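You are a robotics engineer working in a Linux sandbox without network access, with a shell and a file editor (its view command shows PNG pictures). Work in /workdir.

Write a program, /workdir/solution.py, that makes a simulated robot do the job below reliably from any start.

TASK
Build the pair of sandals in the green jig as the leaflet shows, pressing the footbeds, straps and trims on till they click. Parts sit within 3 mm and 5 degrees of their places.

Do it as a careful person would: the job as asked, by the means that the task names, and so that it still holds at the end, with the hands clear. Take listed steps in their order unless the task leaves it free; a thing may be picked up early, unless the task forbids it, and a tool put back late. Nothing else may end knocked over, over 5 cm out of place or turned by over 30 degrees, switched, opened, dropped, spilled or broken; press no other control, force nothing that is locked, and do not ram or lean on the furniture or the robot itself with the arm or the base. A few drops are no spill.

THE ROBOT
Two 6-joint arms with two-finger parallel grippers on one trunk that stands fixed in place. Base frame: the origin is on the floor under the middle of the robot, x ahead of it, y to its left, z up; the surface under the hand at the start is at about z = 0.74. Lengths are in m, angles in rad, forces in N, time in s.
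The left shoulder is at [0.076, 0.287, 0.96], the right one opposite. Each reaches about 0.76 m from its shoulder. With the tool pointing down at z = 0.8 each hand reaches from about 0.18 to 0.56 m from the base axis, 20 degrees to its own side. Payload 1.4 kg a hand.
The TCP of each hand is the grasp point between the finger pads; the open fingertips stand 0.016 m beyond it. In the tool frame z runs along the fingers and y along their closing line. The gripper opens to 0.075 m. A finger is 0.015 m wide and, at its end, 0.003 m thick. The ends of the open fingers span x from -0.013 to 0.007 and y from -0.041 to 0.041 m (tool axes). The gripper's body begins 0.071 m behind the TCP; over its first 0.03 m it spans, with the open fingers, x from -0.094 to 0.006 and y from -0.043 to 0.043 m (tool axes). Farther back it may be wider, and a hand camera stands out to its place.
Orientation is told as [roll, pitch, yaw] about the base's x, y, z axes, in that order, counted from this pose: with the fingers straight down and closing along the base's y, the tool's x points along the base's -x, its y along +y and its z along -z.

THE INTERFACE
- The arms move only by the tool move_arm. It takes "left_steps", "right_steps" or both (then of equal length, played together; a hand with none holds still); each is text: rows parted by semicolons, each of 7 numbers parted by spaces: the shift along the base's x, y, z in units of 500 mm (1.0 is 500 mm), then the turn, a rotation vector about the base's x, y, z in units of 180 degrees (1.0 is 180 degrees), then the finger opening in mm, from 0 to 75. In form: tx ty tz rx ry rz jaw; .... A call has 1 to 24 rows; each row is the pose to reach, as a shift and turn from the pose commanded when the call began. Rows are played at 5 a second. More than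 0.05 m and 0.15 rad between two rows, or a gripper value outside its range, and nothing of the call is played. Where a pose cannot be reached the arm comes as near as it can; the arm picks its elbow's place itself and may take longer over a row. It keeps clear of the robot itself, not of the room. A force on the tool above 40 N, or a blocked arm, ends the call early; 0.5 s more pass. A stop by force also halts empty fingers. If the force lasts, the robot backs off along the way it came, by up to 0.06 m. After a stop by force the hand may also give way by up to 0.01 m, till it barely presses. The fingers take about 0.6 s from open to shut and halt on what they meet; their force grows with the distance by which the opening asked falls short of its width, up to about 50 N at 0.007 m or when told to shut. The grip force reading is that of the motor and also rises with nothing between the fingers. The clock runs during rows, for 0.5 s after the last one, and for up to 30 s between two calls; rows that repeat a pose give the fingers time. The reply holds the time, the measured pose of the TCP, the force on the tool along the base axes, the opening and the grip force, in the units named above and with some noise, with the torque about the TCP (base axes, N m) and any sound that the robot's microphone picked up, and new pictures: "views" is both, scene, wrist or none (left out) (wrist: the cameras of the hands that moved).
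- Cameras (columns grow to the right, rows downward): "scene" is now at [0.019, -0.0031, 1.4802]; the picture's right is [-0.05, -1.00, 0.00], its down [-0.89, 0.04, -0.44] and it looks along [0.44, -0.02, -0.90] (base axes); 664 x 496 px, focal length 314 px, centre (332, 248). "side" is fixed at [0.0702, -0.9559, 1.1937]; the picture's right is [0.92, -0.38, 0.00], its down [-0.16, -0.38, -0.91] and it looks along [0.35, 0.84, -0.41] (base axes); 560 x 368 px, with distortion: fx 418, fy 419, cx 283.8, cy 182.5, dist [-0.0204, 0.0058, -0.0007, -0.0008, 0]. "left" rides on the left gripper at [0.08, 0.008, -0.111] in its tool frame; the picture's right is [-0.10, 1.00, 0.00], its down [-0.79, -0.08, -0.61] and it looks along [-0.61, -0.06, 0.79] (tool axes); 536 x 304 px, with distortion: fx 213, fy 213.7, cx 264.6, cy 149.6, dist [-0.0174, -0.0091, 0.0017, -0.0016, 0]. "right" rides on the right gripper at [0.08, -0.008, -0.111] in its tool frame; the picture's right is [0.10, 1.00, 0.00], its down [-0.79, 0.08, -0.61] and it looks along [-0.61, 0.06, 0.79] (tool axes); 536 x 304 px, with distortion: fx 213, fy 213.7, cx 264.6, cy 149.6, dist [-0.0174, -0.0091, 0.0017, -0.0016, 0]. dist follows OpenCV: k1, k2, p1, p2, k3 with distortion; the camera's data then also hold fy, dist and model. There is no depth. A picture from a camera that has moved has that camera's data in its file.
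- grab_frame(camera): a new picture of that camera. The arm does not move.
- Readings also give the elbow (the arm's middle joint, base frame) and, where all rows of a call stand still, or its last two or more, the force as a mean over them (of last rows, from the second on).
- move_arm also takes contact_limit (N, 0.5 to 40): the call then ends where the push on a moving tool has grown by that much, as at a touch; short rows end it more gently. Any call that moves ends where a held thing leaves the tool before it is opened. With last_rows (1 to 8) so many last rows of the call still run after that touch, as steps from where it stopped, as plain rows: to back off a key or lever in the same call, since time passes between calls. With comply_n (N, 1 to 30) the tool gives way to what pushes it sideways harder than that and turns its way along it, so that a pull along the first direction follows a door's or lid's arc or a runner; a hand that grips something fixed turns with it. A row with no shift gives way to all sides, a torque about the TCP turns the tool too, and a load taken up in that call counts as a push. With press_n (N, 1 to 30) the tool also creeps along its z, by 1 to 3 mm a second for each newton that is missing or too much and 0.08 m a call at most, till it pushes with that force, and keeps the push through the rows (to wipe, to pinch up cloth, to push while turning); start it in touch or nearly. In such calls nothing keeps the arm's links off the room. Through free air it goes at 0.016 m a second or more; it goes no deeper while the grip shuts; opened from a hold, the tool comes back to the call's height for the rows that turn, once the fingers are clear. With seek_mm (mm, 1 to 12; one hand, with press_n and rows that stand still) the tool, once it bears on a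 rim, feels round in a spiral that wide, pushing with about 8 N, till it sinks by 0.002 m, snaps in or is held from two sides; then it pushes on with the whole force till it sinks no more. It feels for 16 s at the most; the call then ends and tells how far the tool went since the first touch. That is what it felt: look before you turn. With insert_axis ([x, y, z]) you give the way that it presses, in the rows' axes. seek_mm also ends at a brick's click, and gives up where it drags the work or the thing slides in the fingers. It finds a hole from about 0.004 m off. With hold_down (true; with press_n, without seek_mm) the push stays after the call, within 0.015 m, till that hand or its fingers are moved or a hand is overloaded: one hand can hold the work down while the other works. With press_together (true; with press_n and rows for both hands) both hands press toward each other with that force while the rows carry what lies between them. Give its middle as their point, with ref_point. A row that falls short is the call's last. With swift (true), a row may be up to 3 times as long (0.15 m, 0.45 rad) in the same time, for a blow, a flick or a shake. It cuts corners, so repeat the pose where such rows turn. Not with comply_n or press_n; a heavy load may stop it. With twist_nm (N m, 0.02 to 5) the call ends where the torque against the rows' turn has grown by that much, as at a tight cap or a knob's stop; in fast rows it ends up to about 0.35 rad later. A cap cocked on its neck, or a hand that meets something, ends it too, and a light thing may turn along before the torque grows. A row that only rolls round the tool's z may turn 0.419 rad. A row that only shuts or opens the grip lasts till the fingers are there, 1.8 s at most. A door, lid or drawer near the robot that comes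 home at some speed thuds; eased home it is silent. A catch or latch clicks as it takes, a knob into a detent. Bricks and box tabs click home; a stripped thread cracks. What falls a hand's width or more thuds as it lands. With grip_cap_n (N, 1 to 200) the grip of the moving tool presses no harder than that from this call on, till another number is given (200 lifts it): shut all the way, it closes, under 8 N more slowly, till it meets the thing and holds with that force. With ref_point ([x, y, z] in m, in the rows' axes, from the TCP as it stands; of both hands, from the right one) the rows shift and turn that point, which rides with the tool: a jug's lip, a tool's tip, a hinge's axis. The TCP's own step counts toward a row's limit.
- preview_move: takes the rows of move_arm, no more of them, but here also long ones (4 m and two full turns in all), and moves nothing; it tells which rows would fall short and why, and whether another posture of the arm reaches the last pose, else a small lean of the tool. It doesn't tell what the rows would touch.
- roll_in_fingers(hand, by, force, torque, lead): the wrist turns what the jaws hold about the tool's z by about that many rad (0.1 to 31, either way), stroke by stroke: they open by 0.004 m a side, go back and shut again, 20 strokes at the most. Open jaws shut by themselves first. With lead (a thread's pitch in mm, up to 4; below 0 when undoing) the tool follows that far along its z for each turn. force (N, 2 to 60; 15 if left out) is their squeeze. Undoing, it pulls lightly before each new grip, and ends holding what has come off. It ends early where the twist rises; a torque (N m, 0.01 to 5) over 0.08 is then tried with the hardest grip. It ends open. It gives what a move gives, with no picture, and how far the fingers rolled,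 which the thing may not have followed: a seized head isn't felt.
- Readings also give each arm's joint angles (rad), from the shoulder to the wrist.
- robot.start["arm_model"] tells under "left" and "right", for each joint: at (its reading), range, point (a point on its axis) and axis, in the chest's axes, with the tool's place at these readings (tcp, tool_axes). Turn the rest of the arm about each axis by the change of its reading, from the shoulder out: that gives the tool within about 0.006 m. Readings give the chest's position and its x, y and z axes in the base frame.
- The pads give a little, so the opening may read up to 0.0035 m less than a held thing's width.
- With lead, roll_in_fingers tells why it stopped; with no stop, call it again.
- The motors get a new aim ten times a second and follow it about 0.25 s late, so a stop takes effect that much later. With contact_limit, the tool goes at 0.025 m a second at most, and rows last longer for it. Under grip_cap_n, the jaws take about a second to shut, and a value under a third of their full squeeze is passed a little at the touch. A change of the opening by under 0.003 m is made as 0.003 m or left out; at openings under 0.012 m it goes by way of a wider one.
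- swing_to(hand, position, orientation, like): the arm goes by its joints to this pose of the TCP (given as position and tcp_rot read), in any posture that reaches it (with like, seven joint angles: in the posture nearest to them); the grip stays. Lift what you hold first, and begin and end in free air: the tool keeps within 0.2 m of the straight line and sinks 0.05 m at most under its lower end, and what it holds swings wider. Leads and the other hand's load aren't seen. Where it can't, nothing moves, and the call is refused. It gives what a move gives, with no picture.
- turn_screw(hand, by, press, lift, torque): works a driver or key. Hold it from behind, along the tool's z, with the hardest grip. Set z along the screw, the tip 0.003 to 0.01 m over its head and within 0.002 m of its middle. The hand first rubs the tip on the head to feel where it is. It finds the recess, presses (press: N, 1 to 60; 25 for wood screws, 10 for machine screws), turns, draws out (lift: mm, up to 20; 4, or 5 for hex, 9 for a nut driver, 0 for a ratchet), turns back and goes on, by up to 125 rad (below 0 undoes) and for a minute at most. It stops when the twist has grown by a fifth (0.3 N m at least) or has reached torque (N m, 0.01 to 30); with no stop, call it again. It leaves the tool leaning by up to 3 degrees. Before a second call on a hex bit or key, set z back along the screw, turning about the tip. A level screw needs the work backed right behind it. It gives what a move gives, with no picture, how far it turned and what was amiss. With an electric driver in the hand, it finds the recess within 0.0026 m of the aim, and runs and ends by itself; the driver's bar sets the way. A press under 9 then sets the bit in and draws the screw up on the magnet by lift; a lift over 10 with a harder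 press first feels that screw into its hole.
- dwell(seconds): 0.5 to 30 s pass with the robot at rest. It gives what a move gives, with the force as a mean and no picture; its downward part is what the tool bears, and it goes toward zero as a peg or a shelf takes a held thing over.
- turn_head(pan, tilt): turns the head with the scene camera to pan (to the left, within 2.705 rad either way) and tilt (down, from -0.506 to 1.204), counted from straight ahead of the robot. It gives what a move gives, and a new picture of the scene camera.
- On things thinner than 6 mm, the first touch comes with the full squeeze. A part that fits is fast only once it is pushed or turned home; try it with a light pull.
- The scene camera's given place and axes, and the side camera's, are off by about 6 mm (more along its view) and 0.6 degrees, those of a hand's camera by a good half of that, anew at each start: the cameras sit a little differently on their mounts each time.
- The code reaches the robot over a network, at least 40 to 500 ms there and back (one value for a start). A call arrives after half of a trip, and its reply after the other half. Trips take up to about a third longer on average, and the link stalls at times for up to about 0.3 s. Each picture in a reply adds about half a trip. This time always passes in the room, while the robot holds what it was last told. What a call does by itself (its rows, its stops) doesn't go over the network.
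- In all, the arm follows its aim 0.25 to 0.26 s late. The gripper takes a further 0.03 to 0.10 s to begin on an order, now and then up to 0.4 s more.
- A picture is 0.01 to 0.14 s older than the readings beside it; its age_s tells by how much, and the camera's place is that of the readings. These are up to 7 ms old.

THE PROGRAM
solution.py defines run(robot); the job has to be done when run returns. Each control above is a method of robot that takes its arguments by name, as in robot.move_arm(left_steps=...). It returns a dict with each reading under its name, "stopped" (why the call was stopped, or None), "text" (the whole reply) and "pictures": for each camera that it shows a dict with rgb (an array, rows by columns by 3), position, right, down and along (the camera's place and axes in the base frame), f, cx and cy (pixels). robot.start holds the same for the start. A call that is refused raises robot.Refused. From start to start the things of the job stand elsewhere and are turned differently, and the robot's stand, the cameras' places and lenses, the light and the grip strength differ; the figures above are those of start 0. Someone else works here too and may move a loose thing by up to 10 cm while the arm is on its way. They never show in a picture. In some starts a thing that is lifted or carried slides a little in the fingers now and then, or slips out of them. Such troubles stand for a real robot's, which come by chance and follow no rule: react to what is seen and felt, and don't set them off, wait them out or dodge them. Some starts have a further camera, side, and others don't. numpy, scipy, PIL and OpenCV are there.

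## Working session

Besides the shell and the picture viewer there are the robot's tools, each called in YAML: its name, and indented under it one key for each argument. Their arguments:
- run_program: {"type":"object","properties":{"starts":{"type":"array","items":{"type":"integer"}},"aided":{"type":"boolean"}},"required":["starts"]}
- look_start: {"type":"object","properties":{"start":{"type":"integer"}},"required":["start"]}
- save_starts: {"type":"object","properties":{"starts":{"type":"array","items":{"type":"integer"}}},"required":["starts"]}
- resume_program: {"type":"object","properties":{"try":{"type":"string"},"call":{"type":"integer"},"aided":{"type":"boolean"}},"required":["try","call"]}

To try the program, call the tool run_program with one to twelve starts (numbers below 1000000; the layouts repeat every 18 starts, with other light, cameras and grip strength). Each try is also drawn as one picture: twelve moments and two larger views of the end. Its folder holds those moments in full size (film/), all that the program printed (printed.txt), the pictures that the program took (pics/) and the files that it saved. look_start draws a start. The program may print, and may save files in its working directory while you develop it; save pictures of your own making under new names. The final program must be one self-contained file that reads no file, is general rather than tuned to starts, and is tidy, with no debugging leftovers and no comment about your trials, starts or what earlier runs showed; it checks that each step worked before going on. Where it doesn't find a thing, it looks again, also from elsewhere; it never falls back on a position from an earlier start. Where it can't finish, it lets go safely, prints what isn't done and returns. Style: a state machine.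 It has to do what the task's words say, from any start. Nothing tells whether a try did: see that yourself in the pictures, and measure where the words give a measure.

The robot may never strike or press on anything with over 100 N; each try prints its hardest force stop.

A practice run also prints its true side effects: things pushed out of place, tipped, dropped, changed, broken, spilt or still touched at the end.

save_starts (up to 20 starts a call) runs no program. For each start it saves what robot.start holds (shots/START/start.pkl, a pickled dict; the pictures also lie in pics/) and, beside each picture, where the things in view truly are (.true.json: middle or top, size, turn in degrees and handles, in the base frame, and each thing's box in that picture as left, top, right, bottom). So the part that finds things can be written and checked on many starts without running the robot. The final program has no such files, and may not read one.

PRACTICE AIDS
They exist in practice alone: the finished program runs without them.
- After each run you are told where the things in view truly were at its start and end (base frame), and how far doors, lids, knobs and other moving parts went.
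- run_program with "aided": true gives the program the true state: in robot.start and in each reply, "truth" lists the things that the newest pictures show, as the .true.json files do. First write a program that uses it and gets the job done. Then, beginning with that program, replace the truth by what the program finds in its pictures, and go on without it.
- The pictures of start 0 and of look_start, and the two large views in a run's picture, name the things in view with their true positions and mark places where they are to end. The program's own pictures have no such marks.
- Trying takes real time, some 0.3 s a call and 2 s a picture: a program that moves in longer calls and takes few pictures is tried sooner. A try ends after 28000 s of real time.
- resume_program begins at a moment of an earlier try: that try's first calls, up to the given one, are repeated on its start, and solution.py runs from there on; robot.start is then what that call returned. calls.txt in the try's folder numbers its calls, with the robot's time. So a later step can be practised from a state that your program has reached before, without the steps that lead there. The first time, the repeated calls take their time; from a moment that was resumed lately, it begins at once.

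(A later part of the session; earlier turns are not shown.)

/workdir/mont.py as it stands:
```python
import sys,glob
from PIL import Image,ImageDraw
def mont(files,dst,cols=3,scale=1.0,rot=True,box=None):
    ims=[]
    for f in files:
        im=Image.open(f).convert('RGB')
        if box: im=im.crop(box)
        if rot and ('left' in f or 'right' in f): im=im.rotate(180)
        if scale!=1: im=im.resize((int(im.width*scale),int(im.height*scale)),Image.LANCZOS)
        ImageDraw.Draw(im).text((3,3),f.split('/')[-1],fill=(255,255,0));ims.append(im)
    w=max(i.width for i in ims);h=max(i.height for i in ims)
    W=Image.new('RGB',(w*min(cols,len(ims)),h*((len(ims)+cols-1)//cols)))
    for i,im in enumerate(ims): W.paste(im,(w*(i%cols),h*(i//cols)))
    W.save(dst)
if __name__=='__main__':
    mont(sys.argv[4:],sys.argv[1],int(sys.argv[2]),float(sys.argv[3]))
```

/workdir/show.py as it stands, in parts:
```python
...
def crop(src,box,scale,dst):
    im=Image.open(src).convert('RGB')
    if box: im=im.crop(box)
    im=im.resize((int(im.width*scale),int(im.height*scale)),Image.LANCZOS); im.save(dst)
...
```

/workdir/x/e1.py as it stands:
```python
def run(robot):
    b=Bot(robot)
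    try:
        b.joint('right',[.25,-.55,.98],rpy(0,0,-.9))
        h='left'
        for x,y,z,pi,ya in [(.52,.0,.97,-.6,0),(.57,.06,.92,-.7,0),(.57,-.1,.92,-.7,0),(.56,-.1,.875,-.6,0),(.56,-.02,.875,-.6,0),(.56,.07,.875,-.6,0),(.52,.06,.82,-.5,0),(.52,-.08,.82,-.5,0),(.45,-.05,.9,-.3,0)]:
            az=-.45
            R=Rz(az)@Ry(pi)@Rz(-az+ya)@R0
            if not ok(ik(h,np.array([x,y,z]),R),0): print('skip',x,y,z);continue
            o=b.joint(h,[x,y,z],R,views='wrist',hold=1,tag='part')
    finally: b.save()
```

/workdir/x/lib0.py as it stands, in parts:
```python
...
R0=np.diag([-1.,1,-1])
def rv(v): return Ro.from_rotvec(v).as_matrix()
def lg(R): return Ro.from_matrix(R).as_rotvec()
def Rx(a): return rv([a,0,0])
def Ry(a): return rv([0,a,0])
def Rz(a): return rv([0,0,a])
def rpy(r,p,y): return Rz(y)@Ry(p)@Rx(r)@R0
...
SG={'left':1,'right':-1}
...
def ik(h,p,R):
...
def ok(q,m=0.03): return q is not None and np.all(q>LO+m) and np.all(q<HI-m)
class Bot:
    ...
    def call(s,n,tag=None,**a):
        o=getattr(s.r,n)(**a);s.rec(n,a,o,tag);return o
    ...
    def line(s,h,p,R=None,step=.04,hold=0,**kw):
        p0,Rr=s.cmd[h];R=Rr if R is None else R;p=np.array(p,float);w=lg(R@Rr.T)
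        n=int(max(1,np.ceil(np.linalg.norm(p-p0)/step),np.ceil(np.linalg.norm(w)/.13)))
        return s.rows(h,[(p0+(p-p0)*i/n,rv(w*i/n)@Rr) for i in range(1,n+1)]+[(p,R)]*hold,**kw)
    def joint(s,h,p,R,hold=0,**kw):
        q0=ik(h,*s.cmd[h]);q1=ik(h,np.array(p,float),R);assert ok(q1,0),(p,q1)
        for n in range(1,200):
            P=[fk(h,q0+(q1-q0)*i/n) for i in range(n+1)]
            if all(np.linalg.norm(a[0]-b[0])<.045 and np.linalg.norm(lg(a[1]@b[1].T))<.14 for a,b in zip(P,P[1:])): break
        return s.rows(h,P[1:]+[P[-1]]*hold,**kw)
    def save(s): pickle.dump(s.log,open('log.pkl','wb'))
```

```bash
cd /workdir; sed -i 's/in \[(.52,.0,.97.*\]:$/in [(.52,.0,.97,-.6,0),(.6,.06,.95,-.8,0),(.6,-.1,.95,-.9,0),(.60,-.12,.89,-.8,0),(.60,-.04,.89,-.8,0),(.60,.06,.89,-.7,0),(.56,.06,.83,-.6,0),(.56,-.12,.83,-.7,0),(.45,-.05,.9,-.3,0)]:/' x/e1.py; cat x/lib0.py x/e1.py > solution.py
```

```text
(no output)
```

run_program:
  starts: [12]

```text
start 12: the program ran to its end; ended at 15 s after 9 calls; force stops 0; side effects: none; picture: runs/005_start12/film.png
truly, at the start (base frame, m): left outsole middle [0.37, 0.137, 0.757], turned -89.0 degrees; left cork platform middle [0.417, -0.353, 0.75], turned 97.0 degrees; right outsole middle [0.403, -0.229, 0.757], turned -88.0 degrees; right cork platform middle [0.453, 0.288, 0.75], turned 99.0 degrees; left footbed middle [0.419, 0.495, 0.745], turned 20.0 degrees; toe strap middle [0.267, 0.251, 0.752], turned 130.0 degrees; leather flower middle [0.179, 0.279, 0.745], turned 157.0 degrees; instep strap middle [0.198, 0.161, 0.753], turned 175.0 degrees; dress buckle middle [0.193, -0.149, 0.744], turned -30.0 degrees; ankle strap middle [0.232, 0.439, 0.751], turned 74.0 degrees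; dome stud middle [0.245, 0.354, 0.746], turned -133.0 degrees; right footbed middle [0.357, -0.517, 0.745], turned 108.0 degrees; toe strap middle [0.213, -0.27, 0.752], turned 22.0 degrees; leather flower middle [0.208, -0.343, 0.745], turned -177.0 degrees; instep strap middle [0.182, -0.447, 0.753], turned 91.0 degrees; dress buckle middle [0.18, 0.012, 0.744], turned 141.0 degrees
truly, at the end (base frame, m): left outsole middle [0.37, 0.137, 0.757], turned -89.0 degrees; left cork platform middle [0.417, -0.353, 0.75], turned 97.0 degrees; right outsole middle [0.403, -0.229, 0.757], turned -88.0 degrees; right cork platform middle [0.453, 0.288, 0.75], turned 99.0 degrees; left footbed middle [0.419, 0.495, 0.745], turned 20.0 degrees; toe strap middle [0.267, 0.251, 0.752], turned 130.0 degrees; leather flower middle [0.179, 0.279, 0.745], turned 157.0 degrees; instep strap middle [0.198, 0.161, 0.753], turned 175.0 degrees; dress buckle middle [0.193, -0.149, 0.744], turned -30.0 degrees; ankle strap middle [0.232, 0.439, 0.751], turned 74.0 degrees; right footbed middle [0.357, -0.517, 0.745], turned 108.0 degrees; toe strap middle [0.213, -0.27, 0.752], turned 22.0 degrees; leather flower middle [0.208, -0.343, 0.745], turned -177.0 degrees; instep strap middle [0.182, -0.447, 0.753], turned 91.0 degrees; dress buckle middle [0.18, 0.012, 0.744], turned 141.0 degrees; ankle strap middle [0.169, -0.546, 0.751], turned 78.0 degrees
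skip 0.6 -0.12 0.89
```

```bash
cd /workdir; P=$(ls -d runs/*start12|tail -1)/pics; ls $P | grep png | tr '\n' ' '; python3 mont.py v/a.png 3 1.2 $(ls $P/*_left.png | tail -n +2)
```

```text
000_left.png 000_right.png 000_scene.png 000_side.png 002_left.png 003_left.png 005_left.png 006_left.png 007_left.png 008_left.png 010_left.png 011_left.png 
```

View /workdir/v/a.png

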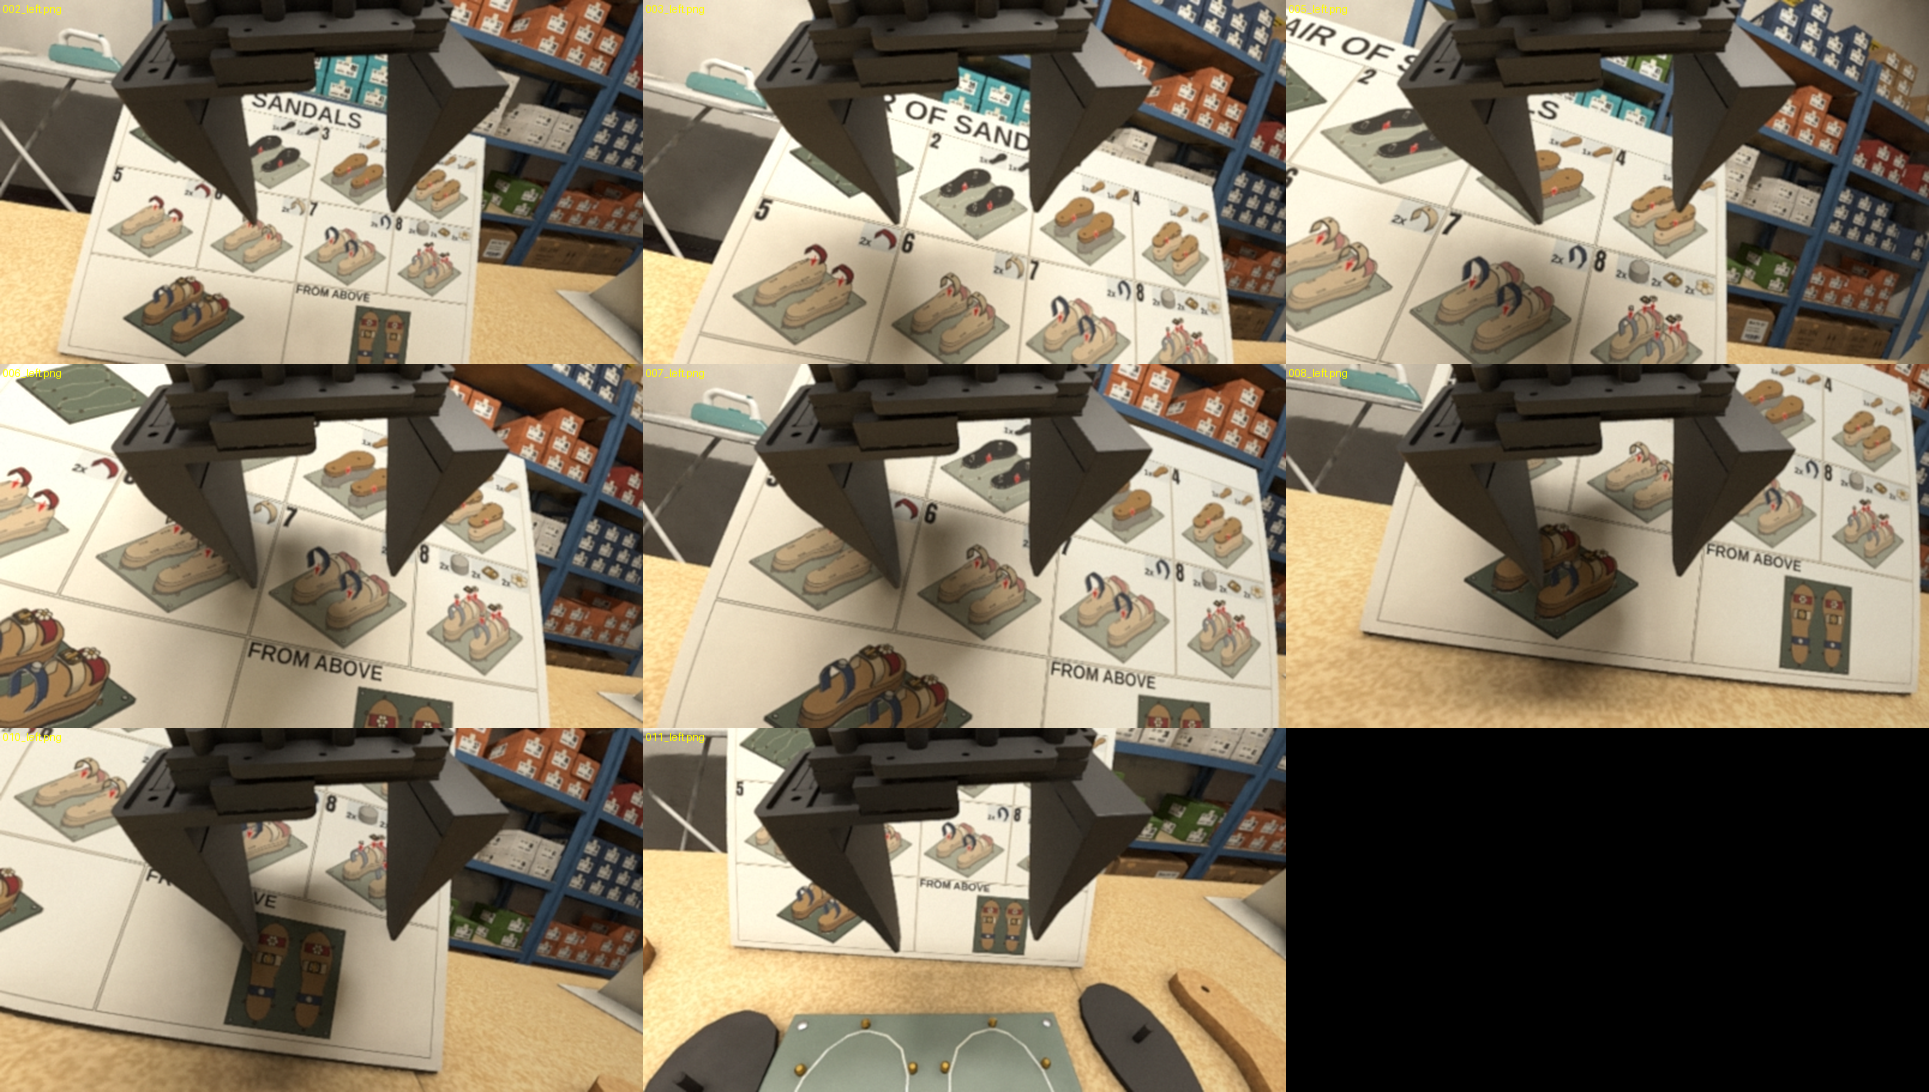

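```bash
cd /workdir; python3 - <<'E'
from PIL import Image
P='runs/005_start12/pics/'
def c(f,box,s):
    im=Image.open(P+f).convert('RGB').rotate(180).crop(box);im=im.resize((int(im.width*s),int(im.height*s)),Image.BICUBIC)
    return im.point(lambda v:min(255,int(255*(v/255)**0.7)))
a=c('010_left.png',(180,145,295,265),6);b=c('007_left.png',(95,225,285,304),5);d=c('008_left.png',(400,165,480,265),6);e=c('005_left.png',(250,200,370,304),4)
W=Image.new('RGB',(1700,1120));W.paste(a,(0,0));W.paste(d,(700,0));W.paste(e,(1200,0));W.paste(b,(0,722));W.save('v/a.png')
E
```

```text
(no output)
```

View /workdir/v/a.png

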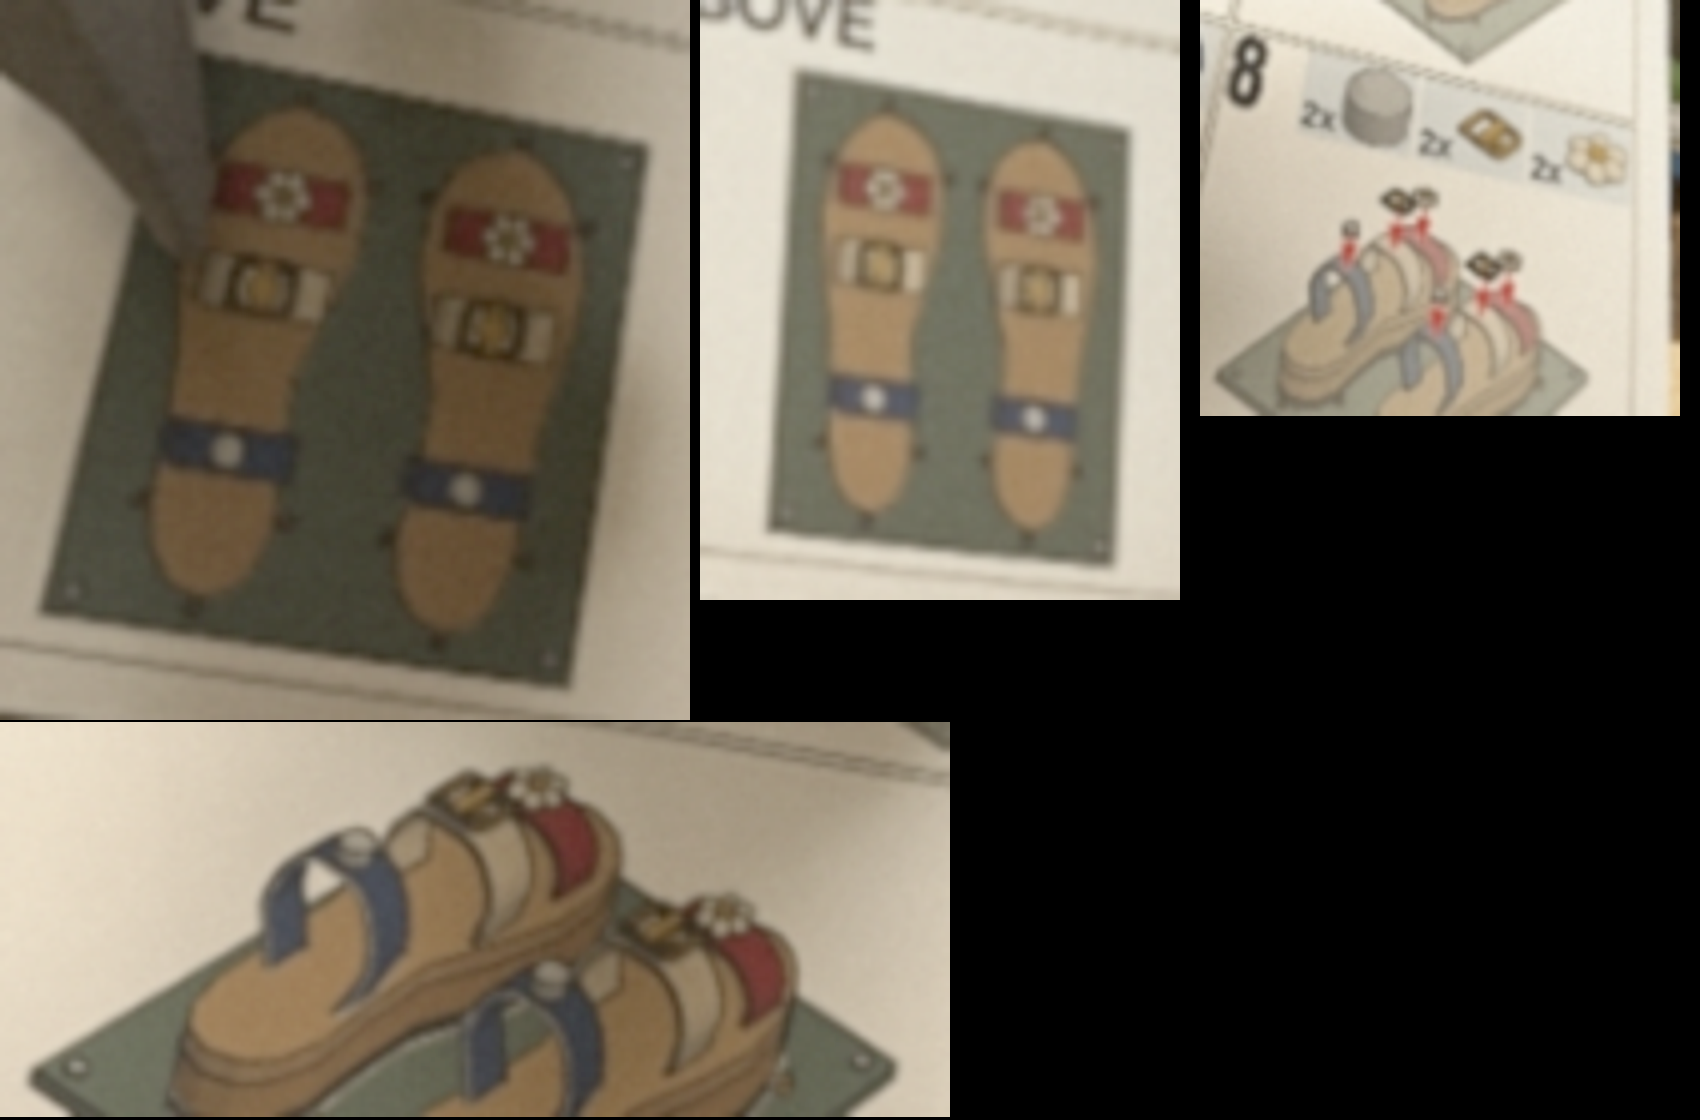

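```bash
cd /workdir
cat > x/e2.py <<'E'
import cv2
def green(o):
    c=o['pictures']['scene'];a=cv2.GaussianBlur(c['rgb'].astype(np.float32),(0,0),1.5)
    m=((a[...,1]>a[...,0]*1.02)&(a[...,1]>a[...,2]*.95)&(a[...,1]>60)).astype(np.uint8)
    v,u=np.nonzero(m);d=c['along']+np.outer((u-c['cx'])/c['f'],c['right'])+np.outer((v-c['cy'])/c['f'],c['down'])
    P=c['position']+d*((.745-c['position'][2])/d[:,2])[:,None]
    P=P[(abs(P[:,1])<.25)&(P[:,0]>.2)&(P[:,0]<.75)]
    m=np.median(P,0)
    for i in range(5): m=P[(abs(P-m)<.15).all(1)].mean(0)
    return m
HULL=np.array([[0,.04,.016],[0,-.04,.016],[-.094,.075,-.071],[-.094,-.075,-.071],[.11,.03,-.1],[.11,-.03,-.1]])
def sample(h,T,rng,d,zmin,tilt=.6,yawr=1.2,spread=.25):
    for k in range(5000):
        az=np.arctan2(T[1]-.3*SG[h],T[0]-.06)
        R=Rz(az)@Ry(-rng.uniform(-.4,1)*tilt)@Rx(rng.uniform(-.4,.4)*tilt)@Rz(-az+rng.uniform(-yawr,yawr))@R0
        e=rng.uniform(.3,.65);ray=np.array([-np.sin(e),rng.uniform(-spread,spread),np.cos(e)])
        p=T-R@(np.array([.08,0,-.111])+ray*rng.uniform(*d))
        H=p+HULL@R.T
        if ok(ik(h,p,R),.08) and H[:,2].min()>zmin and H[:,0].min()>.17: return p,R
def tour(b,h,Ps,tag):
    while Ps:
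        q=b.q(h);i=np.argmin([np.abs(ik(h,*P)-q).sum() for P in Ps]);p,R=Ps.pop(i)
        b.joint(h,p,R,views='wrist',hold=1,tag=tag)
PARK={h:([.12,.6*SG[h],1.0],rpy(0,0,1.3*SG[h])) for h in SG}
def run(robot):
    b=Bot(robot);rng=np.random.default_rng(int(robot.start['left_position'][0]*1e4))
    try:
        for h in SG: b.joint(h,*PARK[h])
        o=b.call('turn_head',pan=0.0,tilt=1.0,tag='scene');J=green(o);print(J)
        tr={t['name']+str(t['centre'][1]>J[1]):t for t in o['truth']}
        for h in SG:
            tour(b,h,[sample(h,J+[rng.uniform(-.08,.02),rng.uniform(-.06,.06),0],rng,(.16,.3),.81) for i in range(18)],'jig')
            p,R=b.cmd[h]
            for d in [(1,0,0),(1,0,0),(1,0,0),(-1,0,0),(-1,0,0),(-1,0,0),(0,1,0),(0,1,0),(0,-1,0),(0,-1,0)]:
                p=p+np.array(d)*.003;b.line(h,p,R,views='wrist',tag='small')
            for k,t in tr.items():
                T=np.array(t['centre'])
                if (T[1]>J[1])!=(h=='left') or h=='right' and 'strap' not in k: continue
                big=t['size'][1]>.1
                Ps=[sample(h,T,rng,(.2,.25) if big else (.15,.19),.805 if big or 'strap' in k else .79,yawr=2) for i in range(4 if big or 'strap' in k else 2)]
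                tour(b,h,[P for P in Ps if P],k)
            b.line(h,b.cmd[h][0]+[0,0,.05]);b.joint(h,*PARK[h])
    finally: b.save()
E
cat x/lib0.py x/e2.py > solution.py
```

```text
(no output)
```

run_program:
  starts: [1,10,13]
  aided: true

```text
start 1: the program ran to its end; ended at 200 s after 99 calls; force stops 0; side effects: none; picture: runs/006_start1/film.png
truly, at the start (base frame, m): left outsole middle [0.497, 0.187, 0.757], turned -85.0 degrees; left cork platform middle [0.518, -0.3, 0.75], turned -90.0 degrees; right outsole middle [0.526, -0.197, 0.757], turned -89.0 degrees; right cork platform middle [0.523, 0.336, 0.75], turned -91.0 degrees; left footbed middle [0.698, 0.496, 0.745], turned -86.0 degrees; toe strap middle [0.341, 0.326, 0.752], turned 31.0 degrees; leather flower middle [0.299, 0.124, 0.745], turned -70.0 degrees; instep strap middle [0.345, 0.244, 0.769], turned -90.0 degrees; dress buckle middle [0.282, 0.189, 0.744], turned 52.0 degrees; ankle strap middle [0.341, 0.516, 0.751], turned -71.0 degrees; dome stud middle [0.392, -0.119, 0.746], turned 112.0 degrees; right footbed middle [0.518, -0.415, 0.745], turned -90.0 degrees; toe strap middle [0.353, -0.255, 0.752], turned -90.0 degrees; leather flower middle [0.325, -0.055, 0.745], turned -169.0 degrees; instep strap middle [0.388, -0.533, 0.753], turned 25.0 degrees; dress buckle middle [0.333, 0.013, 0.744], turned -118.0 degrees
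truly, at the end (base frame, m): left outsole middle [0.497, 0.187, 0.757], turned -85.0 degrees; left cork platform middle [0.518, -0.3, 0.75], turned -90.0 degrees; right outsole middle [0.526, -0.197, 0.757], turned -89.0 degrees; right cork platform middle [0.523, 0.336, 0.75], turned -91.0 degrees; left footbed middle [0.698, 0.496, 0.745], turned -86.0 degrees; toe strap middle [0.341, 0.326, 0.752], turned 31.0 degrees; leather flower middle [0.299, 0.124, 0.745], turned -70.0 degrees; instep strap middle [0.345, 0.244, 0.769], turned -90.0 degrees; dress buckle middle [0.282, 0.189, 0.744], turned 52.0 degrees; ankle strap middle [0.341, 0.516, 0.751], turned -71.0 degrees; dome stud middle [0.392, -0.119, 0.746], turned 112.0 degrees; right footbed middle [0.518, -0.415, 0.745], turned -90.0 degrees; toe strap middle [0.353, -0.255, 0.752], turned -90.0 degrees; leather flower middle [0.325, -0.055, 0.745], turned -169.0 degrees; instep strap middle [0.388, -0.533, 0.753], turned 25.0 degrees; dress buckle middle [0.333, 0.013, 0.744], turned -118.0 degrees
[0.5382 0.0139 0.745 ]

start 10: the program ran to its end; ended at 170 s after 88 calls; force stops 0; side effects: none; picture: runs/006_start10/film.png
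truly, at the start (base frame, m): left outsole middle [0.424, 0.28, 0.757], turned -86.0 degrees; left cork platform middle [0.418, -0.25, 0.75], turned -90.0 degrees; right outsole middle [0.408, -0.095, 0.757], turned -95.0 degrees; right cork platform middle [0.418, 0.39, 0.75], turned -90.0 degrees; left footbed middle [0.448, 0.624, 0.745], turned -12.0 degrees; toe strap middle [0.246, 0.401, 0.752], turned -13.0 degrees; leather flower middle [0.245, -0.005, 0.745], turned -147.0 degrees; instep strap middle [0.199, 0.297, 0.753], turned 92.0 degrees; dress buckle middle [0.251, 0.21, 0.744], turned 159.0 degrees; ankle strap middle [0.243, 0.54, 0.751], turned 92.0 degrees; dome stud middle [0.196, 0.144, 0.746], turned -44.0 degrees; right footbed middle [0.478, -0.364, 0.745], turned -92.0 degrees; toe strap middle [0.252, -0.231, 0.752], turned -113.0 degrees; leather flower middle [0.275, -0.331, 0.745], turned 117.0 degrees; instep strap middle [0.285, -0.434, 0.753], turned 141.0 degrees; dress buckle middle [0.183, -0.249, 0.744], turned -138.0 degrees
truly, at the end (base frame, m): left outsole middle [0.424, 0.28, 0.757], turned -86.0 degrees; left cork platform middle [0.418, -0.25, 0.75], turned -90.0 degrees; right outsole middle [0.408, -0.095, 0.757], turned -95.0 degrees; right cork platform middle [0.418, 0.39, 0.75], turned -90.0 degrees; left footbed middle [0.448, 0.624, 0.745], turned -12.0 degrees; toe strap middle [0.246, 0.401, 0.752], turned -13.0 degrees; leather flower middle [0.245, -0.005, 0.745], turned -147.0 degrees; instep strap middle [0.199, 0.297, 0.753], turned 92.0 degrees; dress buckle middle [0.251, 0.21, 0.744], turned 159.0 degrees; ankle strap middle [0.243, 0.54, 0.751], turned 92.0 degrees; dome stud middle [0.196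, 0.144, 0.746], turned -44.0 degrees; right footbed middle [0.478, -0.364, 0.745], turned -92.0 degrees; toe strap middle [0.252, -0.231, 0.752], turned -113.0 degrees; leather flower middle [0.275, -0.331, 0.745], turned 117.0 degrees; instep strap middle [0.285, -0.434, 0.753], turned 141.0 degrees; dress buckle middle [0.183, -0.249, 0.744], turned -138.0 degrees
[0.3941 0.0666 0.745 ]

start 13: the program ran to its end; ended at 210 s after 101 calls; force stops 0; side effects: none; picture: runs/006_start13/film.png
truly, at the start (base frame, m): left outsole middle [0.518, 0.225, 0.757], turned -90.0 degrees; left cork platform middle [0.519, -0.311, 0.75], turned -90.0 degrees; right outsole middle [0.518, -0.185, 0.757], turned -90.0 degrees; right cork platform middle [0.544, 0.348, 0.75], turned -88.0 degrees; left footbed middle [0.549, 0.488, 0.745], turned -86.0 degrees; toe strap middle [0.337, 0.361, 0.761], turned -121.0 degrees; leather flower middle [0.303, 0.143, 0.745], turned 83.0 degrees; instep strap middle [0.345, 0.268, 0.753], turned -8.0 degrees; dress buckle middle [0.313, 0.059, 0.744], turned -119.0 degrees; ankle strap middle [0.362, 0.474, 0.751], turned 34.0 degrees; dome stud middle [0.527, 0.153, 0.746], turned 87.0 degrees; right footbed middle [0.518, -0.415, 0.745], turned -90.0 degrees; toe strap middle [0.336, -0.253, 0.752], turned 22.0 degrees; leather flower middle [0.325, -0.347, 0.745], turned -57.0 degrees; instep strap middle [0.339, -0.44, 0.753], turned 4.0 degrees; dress buckle middle [0.313, -0.125, 0.744], turned -115.0 degrees
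truly, at the end (base frame, m): left outsole middle [0.6, 0.236, 0.757], turned -90.0 degrees; left cork platform middle [0.519, -0.311, 0.75], turned -90.0 degrees; right outsole middle [0.518, -0.185, 0.757], turned -90.0 degrees; right cork platform middle [0.544, 0.348, 0.75], turned -88.0 degrees; left footbed middle [0.549, 0.488, 0.745], turned -86.0 degrees; toe strap middle [0.337, 0.361, 0.761], turned -121.0 degrees; leather flower middle [0.303, 0.143, 0.745], turned 83.0 degrees; instep strap middle [0.345, 0.268, 0.753], turned -8.0 degrees; dress buckle middle [0.313, 0.059, 0.744], turned -119.0 degrees; ankle strap middle [0.362, 0.474, 0.751], turned 34.0 degrees; dome stud middle [0.527, 0.153, 0.746], turned 87.0 degrees; right footbed middle [0.518, -0.415, 0.745], turned -90.0 degrees; toe strap middle [0.336, -0.253, 0.752], turned 22.0 degrees; leather flower middle [0.325, -0.347, 0.745], turned -57.0 degrees; instep strap middle [0.339, -0.44, 0.753], turned 4.0 degrees; dress buckle middle [0.313, -0.125, 0.744], turned -115.0 degrees
[0.4959 0.0261 0.745 ]
```

```bash
cd /workdir; ls runs; du -sh runs; df -h . | tail -1
```

```text
002_start1
003_start1
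004_start1
005_start12
006_start1
006_start10
006_start13
269M	runs
/dev/vda        252G  1.7G   80G   3% /
```

```bash
cd /workdir; cat > x/cv0.py <<'E'
import sys;sys.path.insert(0,'/workdir/x')
from lib0 import *
import cv2
def T_(R,p):
    T=np.eye(4);T[:3,:3]=R;T[:3,3]=p;return T
def inv(T): return T_(T[:3,:3].T,-T[:3,:3].T@T[:3,3])
def ap(T,P): return np.asarray(P)@T[:3,:3].T+T[:3,3]
def ex(x): return T_(rv(x[3:6]),x[:3])
def ln(T): return np.r_[T[:3,3],lg(T[:3,:3])]
class Cam:
    def __init__(s,c):
        s.rgb=c['rgb'];s.f=np.array([c['f'],c.get('fy',c['f'])]);s.c=np.array([c['cx'],c['cy']]);s.k=np.array(c.get('dist',np.zeros(5)),float)
        s.T=T_(Ro.from_matrix(np.c_[c['right'],c['down'],c['along']]).as_matrix(),c['position']);s.h,s.w=s.rgb.shape[:2]
    def pc(s,P):
        z=np.maximum(P[...,2],1e-3);x=np.clip(P[...,0]/z,-1.8,1.8);y=np.clip(P[...,1]/z,-1.2,1.2);r=x*x+y*y;k=s.k;g=1+k[0]*r+k[1]*r*r+k[4]*r**3
        return np.stack([x*g+2*k[2]*x*y+k[3]*(r+2*x*x),y*g+k[2]*(r+2*y*y)+2*k[3]*x*y],-1)*s.f+s.c
    def proj(s,P,T=None): return s.pc(ap(inv(s.T if T is None else T),P))
    def rays(s,uv):
        K=np.array([[s.f[0],0,s.c[0]],[0,s.f[1],s.c[1]],[0,0,1]])
        n=cv2.undistortPoints(np.array(uv,float).reshape(-1,1,2),K,s.k).reshape(-1,2);return np.c_[n,np.ones(len(n))]
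    def hit(s,uv,z,T=None):
        T=s.T if T is None else T;d=s.rays(uv)@T[:3,:3].T;return T[:3,3]+d*((z-T[2,3])/d[:,2])[:,None]
    def ortho(s,x0,x1,y0,y1,z,res,T=None):
        X,Y=np.meshgrid(np.arange(x1,x0,-res),np.arange(y1,y0,-res),indexing='ij')
        uv=s.proj(np.stack([X,Y,X*0+z],-1),T).astype(np.float32);return cv2.remap(s.rgb,uv[...,0],uv[...,1],cv2.INTER_CUBIC)
def load(run): return pickle.load(open(f'/workdir/runs/{run}/log.pkl','rb'))
def wr(f,a): cv2.imwrite('/workdir/v/'+f,np.ascontiguousarray(a[...,::-1]))
def tile(ims,cols):
    h=max(i.shape[0] for i in ims);w=max(i.shape[1] for i in ims);W=np.zeros((h*((len(ims)+cols-1)//cols),w*cols,3),np.uint8)
    for k,i in enumerate(ims): W[h*(k//cols):h*(k//cols)+i.shape[0],w*(k%cols):w*(k%cols)+i.shape[1]]=i
    return W
def shots(L,pred):
    for i,e in enumerate(L):
        if e['tag'] and pred(e['tag']):
            for h,c in e['o']['pictures'].items(): yield i,h,e,Cam(c)
E
cat > k3.py <<'E'
from x.cv0 import *
L=load('006_start1')
ims=[]
for i,h,e,c in list(shots(L,lambda t:t=='scene'))+list(shots(L,lambda t:t=='jig'))[::5]:
    ims.append(c.ortho(.33,.67,-.14,.17,.746,.0006))
wr('a.png',tile(ims[:6],3))
E
python3 k3.py
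```

```text
(no output)
```

View /workdir/v/a.png

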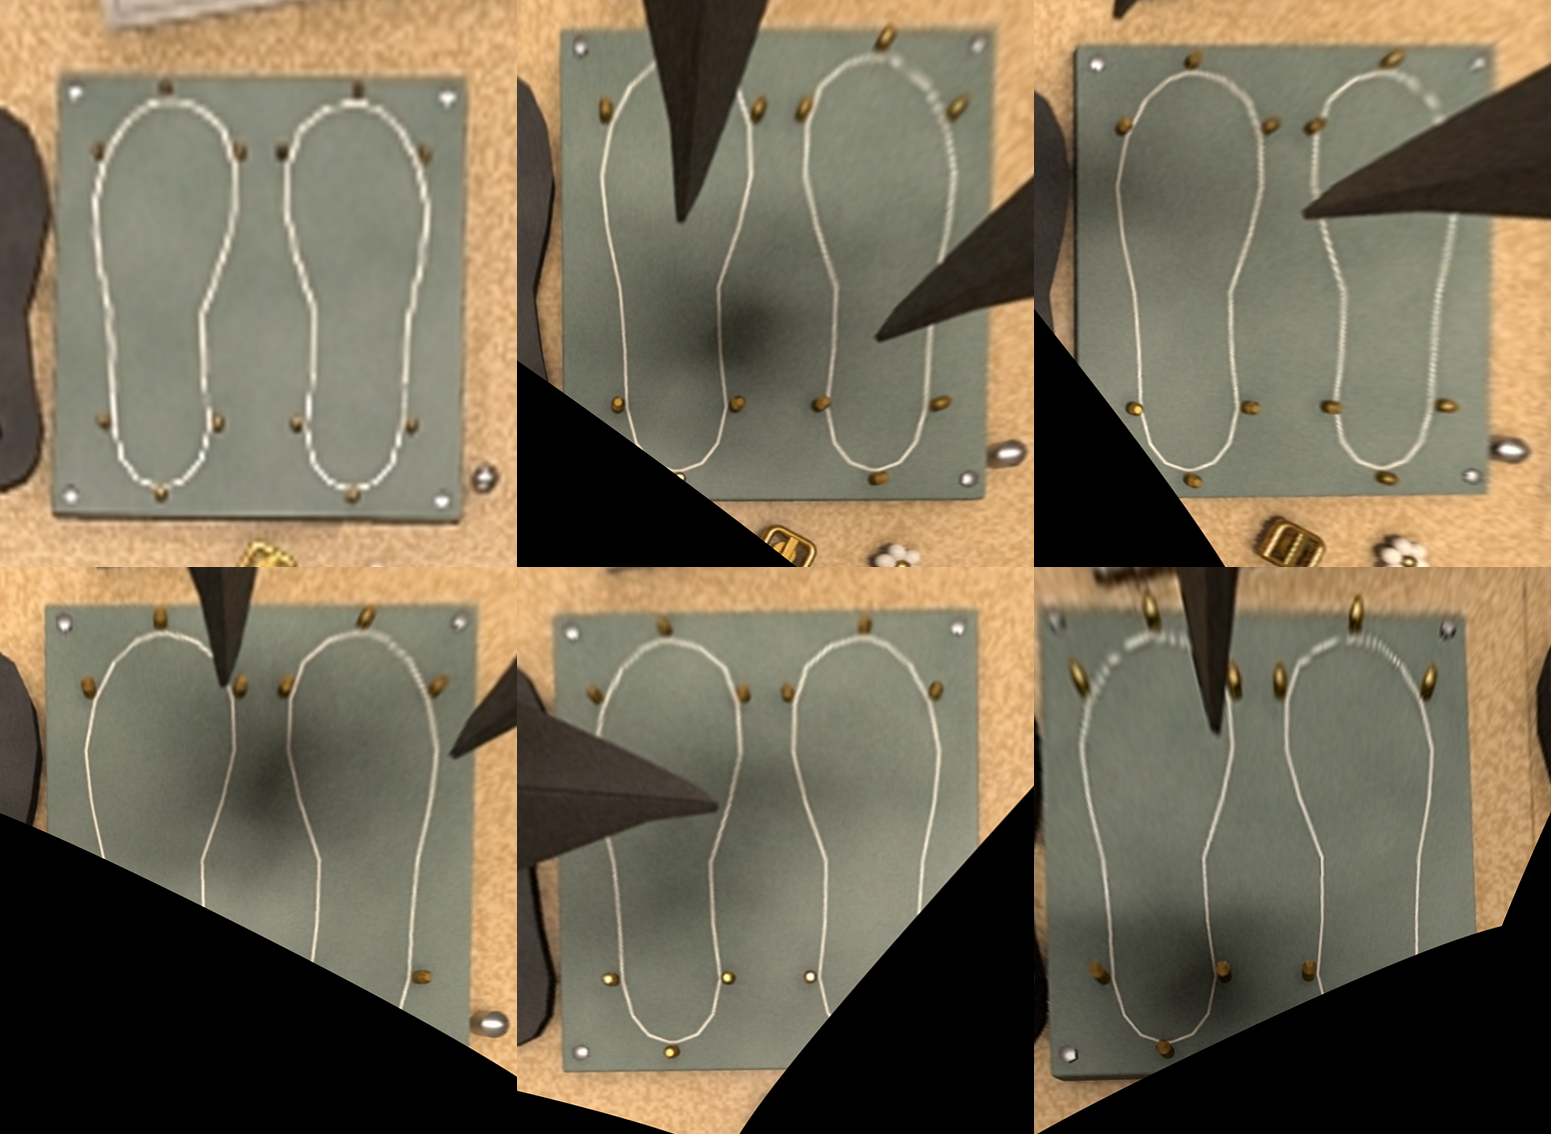

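```bash
cd /workdir; cat > x/ba1.py <<'E'
from cv0 import *
from scipy.optimize import least_squares
from scipy.ndimage import map_coordinates as mc, gaussian_filter as gf
def ridges(c):
    a=c.rgb.astype(np.float32);g=a.mean(2)
    s=1.0;D=lambda o:gf(g,s,order=o)
    gx,gy,xx,yy,xy=D((0,1)),D((1,0)),D((0,2)),D((2,0)),D((1,1))
    lam=(xx+yy)/2-np.sqrt(((xx-yy)/2)**2+xy**2);th=.5*np.arctan2(-2*xy,yy-xx);nx,ny=np.cos(th),np.sin(th)
    t=-(gx*nx+gy*ny)/np.minimum(lam,-1e-3)
    m=(lam<-.035*gf(g,2)-1)&(abs(t*nx)<.6)&(abs(t*ny)<.6);m[:3]=m[-3:]=0;m[:,:3]=m[:,-3:]=0
    v,u=np.nonzero(m);n=np.c_[nx[m],ny[m]];p=np.c_[u,v]+n*t[m][:,None]
    b=gf(a,(.8,.8,0));k=np.ones(len(p),bool)
    for sg in (-3.5,3.5):
        q=p+sg*n;col=np.stack([mc(b[...,i],q.T[::-1],order=1) for i in range(3)],1)
        k&=(col[:,1]>col[:,0]*.93)&(col[:,1]>35)&(col[:,1]>col[:,2]*1.02)
    return p[k],n[k]
px=np.array([(666,641),(700,648),(722,668),(737,703),(741,755),(731,797),(711,860),(712,915),(720,975),(714,1015),(695,1037),(672,1042),(648,1036),(628,1014),(621,975),(618,915),(612,860),(601,800),(597,750),(601,710),(614,672),(637,650)],float)
V0=np.c_[-(px[:,1]-841.5)*.000586,-(px[:,0]-767)*.000586]
def segs(V):
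    A=np.r_[V,V*[1,-1]];B=np.r_[np.roll(V,-1,0),np.roll(V,-1,0)*[1,-1]];return A,B
def near(P,V):
    A,B=segs(V);d=B-A;t=np.clip(((P[:,None]-A)*d).sum(2)/(d*d).sum(1),0,1);e=np.linalg.norm(P[:,None]-A-t[...,None]*d,axis=2);i=e.argmin(1)
    return i,t[np.arange(len(P)),i],e.min(1)
def plane(T,rays):
    d=rays@T[:3,:3].T;return (T[:3,3]+d*(-T[2,3]/np.minimum(d[:,2],-.02))[:,None])[:,:2]
def resid(T,rays,V,i,f):
    A,B=segs(V);Ti=inv(T);a=ap(Ti,np.c_[A[i],0*i]);b=ap(Ti,np.c_[B[i],0*i]);n=np.cross(a,b)
    return (n*rays).sum(1)/np.linalg.norm(n[:,:2],axis=1)*f
def fitpose(T,rays,V,f,scales=(8,5,3,2,1,.5,.3)):
    for s in scales:
        i,t,e=near(plane(T,rays),V);k=e<.004*s+.001
        if k.sum()<30: return T,9,k.sum()
        r=least_squares(lambda x:np.r_[resid(T@ex(x),rays[k],V,i[k],f),x*[300,300,300,50,50,50]*(s/4)],np.zeros(6),loss='cauchy',f_scale=s,x_scale=[.001]*3+[.005]*3,max_nfev=8)
        T=T@ex(r.x)
    e=resid(T,rays[k],V,i[k],f);return T,1.48*np.median(abs(e)),k.sum()
def coarse(T,rays,V):
    P=plane(T,rays);A,B=segs(V);im=np.ones((500,500),np.uint8)
    for a,b in zip(A,B): cv2.line(im,tuple(np.int32(a*1000+250)),tuple(np.int32(b*1000+250)),0)
    D=np.minimum(cv2.distanceTransform(im,cv2.DIST_L2,5),6);best=(1e9,)
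    for ya in np.arange(-.12,.13,.03):
        Q=P[::3]@Rz(ya)[:2,:2].T*1000+250
        for dx in range(-45,46,3):
            for dy in range(-45,46,3):
                q=np.clip(np.int32(Q+[dx,dy]),0,499);sc=D[q[:,1],q[:,0]].mean()
                if sc<best[0]: best=(sc,ya,dx,dy)
    return T_(Rz(best[1]),[best[2]/1000,best[3]/1000,0])@T
if __name__=='__main__':
    F=[]
    for run,J in [('006_start1',(.495,.015)),('006_start10',(.39,.085)),('006_start13',(.495,.025))]:
        for i,h,e,c in shots(load(run),lambda t:t in('jig','small','scene')):
            p,n=ridges(c);rays=c.rays(p);T=inv(T_(np.eye(3),[*J,.746]))@c.T
            k=(abs(plane(T,rays))<.17).all(1);rays=rays[k]
            if len(rays)<100: print('few',run,i);continue
            T,s,n=fitpose(coarse(T,rays,V0),rays,V0,c.f[0])
            F.append(dict(run=run,i=i,h=h,T=T,rays=rays,s=s,n=n,c=c,e=e))
    print(np.round([f['s'] for f in F],2))
    pickle.dump(F,open('/workdir/ba1.pkl','wb'))
E
cd x; time python3 ba1.py
```

```text
[0.28 0.5  0.4  0.47 0.41 0.44 0.43 0.45 0.62 0.41 0.39 0.38 0.48 0.57 0.54 0.52 0.38 0.43 0.52 0.51 0.52 0.51 0.51 0.54 0.52 0.49 0.45 0.43 0.52 0.41 0.54
 0.44 0.4  0.38 0.42 0.41 0.56 0.45 0.4  0.49 0.62 0.41 0.45 0.52 0.67 0.51 0.42 0.4  0.39 0.38 0.36 0.42 0.43 0.42 0.41 0.4  0.36 0.25 0.57 0.58 0.47 0.46
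 0.43 0.44 0.55 0.48 0.58 0.65 0.41 0.43 0.55 0.43 0.37 0.51 0.52 0.3  0.28 0.33 0.37 0.31 0.67 0.56 0.35 0.74 0.72 0.31 0.41 0.52 0.54 0.47 0.43 0.51 0.41
 0.44 0.52 0.47 0.37 0.39 0.39 0.58 0.5  0.51 0.55 0.48 0.5  0.49 0.5  0.5  0.5  0.53 0.53 0.53 0.51 0.5  0.23 0.39 0.27 0.51 0.47 0.49 0.5  0.37 0.45 0.37
 0.59 0.46 0.58 0.49 0.55 0.41 0.42 0.52 0.45 0.43 0.42 0.34 0.47 0.42 0.47 0.44 0.44 0.47 0.43 0.39 0.5  0.45 0.52 0.35 0.41 0.6  0.47 0.45 0.46 0.45 0.4
 0.51 0.42 0.46 0.56 0.5  0.74 0.47 0.51 0.68 0.73 0.73 0.73 0.66 0.7  0.7  0.74]
real	0m52.296s
user	0m48.823s
sys	0m0.719s
```

```bash
cd /workdir/x; cat > ba2.py <<'E'
from ba1 import *
def jac(fn,n,eps=1e-6):
    r=fn(np.zeros(n));return r,np.stack([(fn(np.eye(n)[k]*eps)-r)/eps for k in range(n)],1)
def ba(F,V,iters=6):
    for it in range(iters):
        nv=V.size;H=np.eye(nv)*1e4;g=np.zeros(nv);st=[];ss=[]
        for f in F:
            if f['h']=='scene': st.append(None);continue
            i,t,e=near(plane(f['T'],f['rays']),V);k=e<.003;rays=f['rays'][k];i=i[k]
            r,J=jac(lambda x:resid(f['T']@ex(x[:6]),rays,V+x[6:].reshape(-1,2),i,f['c'].f[0]),6+nv)
            w=1/(1+(r/.3)**2);A=J.T@(J*w[:,None]);b=J.T@(r*w);Ai=np.linalg.inv(A[:6,:6])
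            H+=A[6:,6:]-A[6:,:6]@Ai@A[:6,6:];g+=b[6:]-A[6:,:6]@Ai@b[:6];st.append((Ai,A[:6,6:],b[:6]));f['s']=1.48*np.median(abs(r));ss.append(f['s']);f['cov']=Ai
        dv=-np.linalg.solve(H,g);V=V+dv.reshape(-1,2)
        for f,s in zip(F,st):
            if s: f['T']=f['T']@ex(-s[0]@(s[2]+s[1]@dv))
        print(it,np.mean(ss),np.max(ss))
    return V
if __name__=='__main__':
    F=pickle.load(open('/workdir/ba1.pkl','rb'));V=ba(F,V0.copy(),8)
    print(np.round(V*1000,1).tolist())
    pickle.dump((F,V),open('/workdir/ba2.pkl','wb'))
    acc=0;ws=0;res=.00025
    X,Y=np.meshgrid(np.arange(.145,-.145,-res),np.arange(.13,-.13,-res),indexing='ij')
    for f in F:
        if f['h']=='scene' or f['e']['tag']=='small': continue
        o=f['c'].ortho(-.145,.145,-.13,.13,0,res,f['T']).astype(np.float32);p=f['T'][:3,3]
        w=(cv2.GaussianBlur(o[...,1],(0,0),6)>80)*(p[2]/((X-p[0])**2+(Y-p[1])**2+p[2]**2))**6
        acc=acc+o*w[...,None];ws=ws+w
    im=np.uint8(acc/ws[...,None])
    for v in V: cv2.circle(im,(int((.13-v[1])/res),int((.145-v[0])/res)),3,(255,0,0),-1)
    wr('a.png',im)
E
time python3 ba2.py
```

```text
0 0.5050712001723272 0.8151270220746951
1 0.18673540882155337 0.9139532695845114
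2 0.11994840247932892 0.9209149629320416
3 0.11269430712770352 0.97111959911346
4 0.11021382222338476 0.9801834521899818
5 0.10950347163280807 0.9571880256376124
6 0.10909821802092938 0.9311855353453543
7 0.10913154145362444 0.9187652704695356
[[118.4, 57.4], [113.4, 38.1], [101.6, 24.1], [80.4, 16.8], [52.3, 15.5], [23.5, 22.3], [-11.0, 34.0], [-47.4, 33.0], [-79.0, 29.3], [-100.4, 34.0], [-112.0, 43.2], [-117.2, 57.8], [-112.0, 72.4], [-100.5, 81.5], [-79.3, 87.1], [-44.9, 88.2], [-11.6, 90.8], [23.1, 98.0], [52.1, 100.9], [80.3, 95.4], [101.6, 84.3], [113.3, 71.4]]
real	0m38.550s
user	0m50.742s
sys	0m3.196s
```

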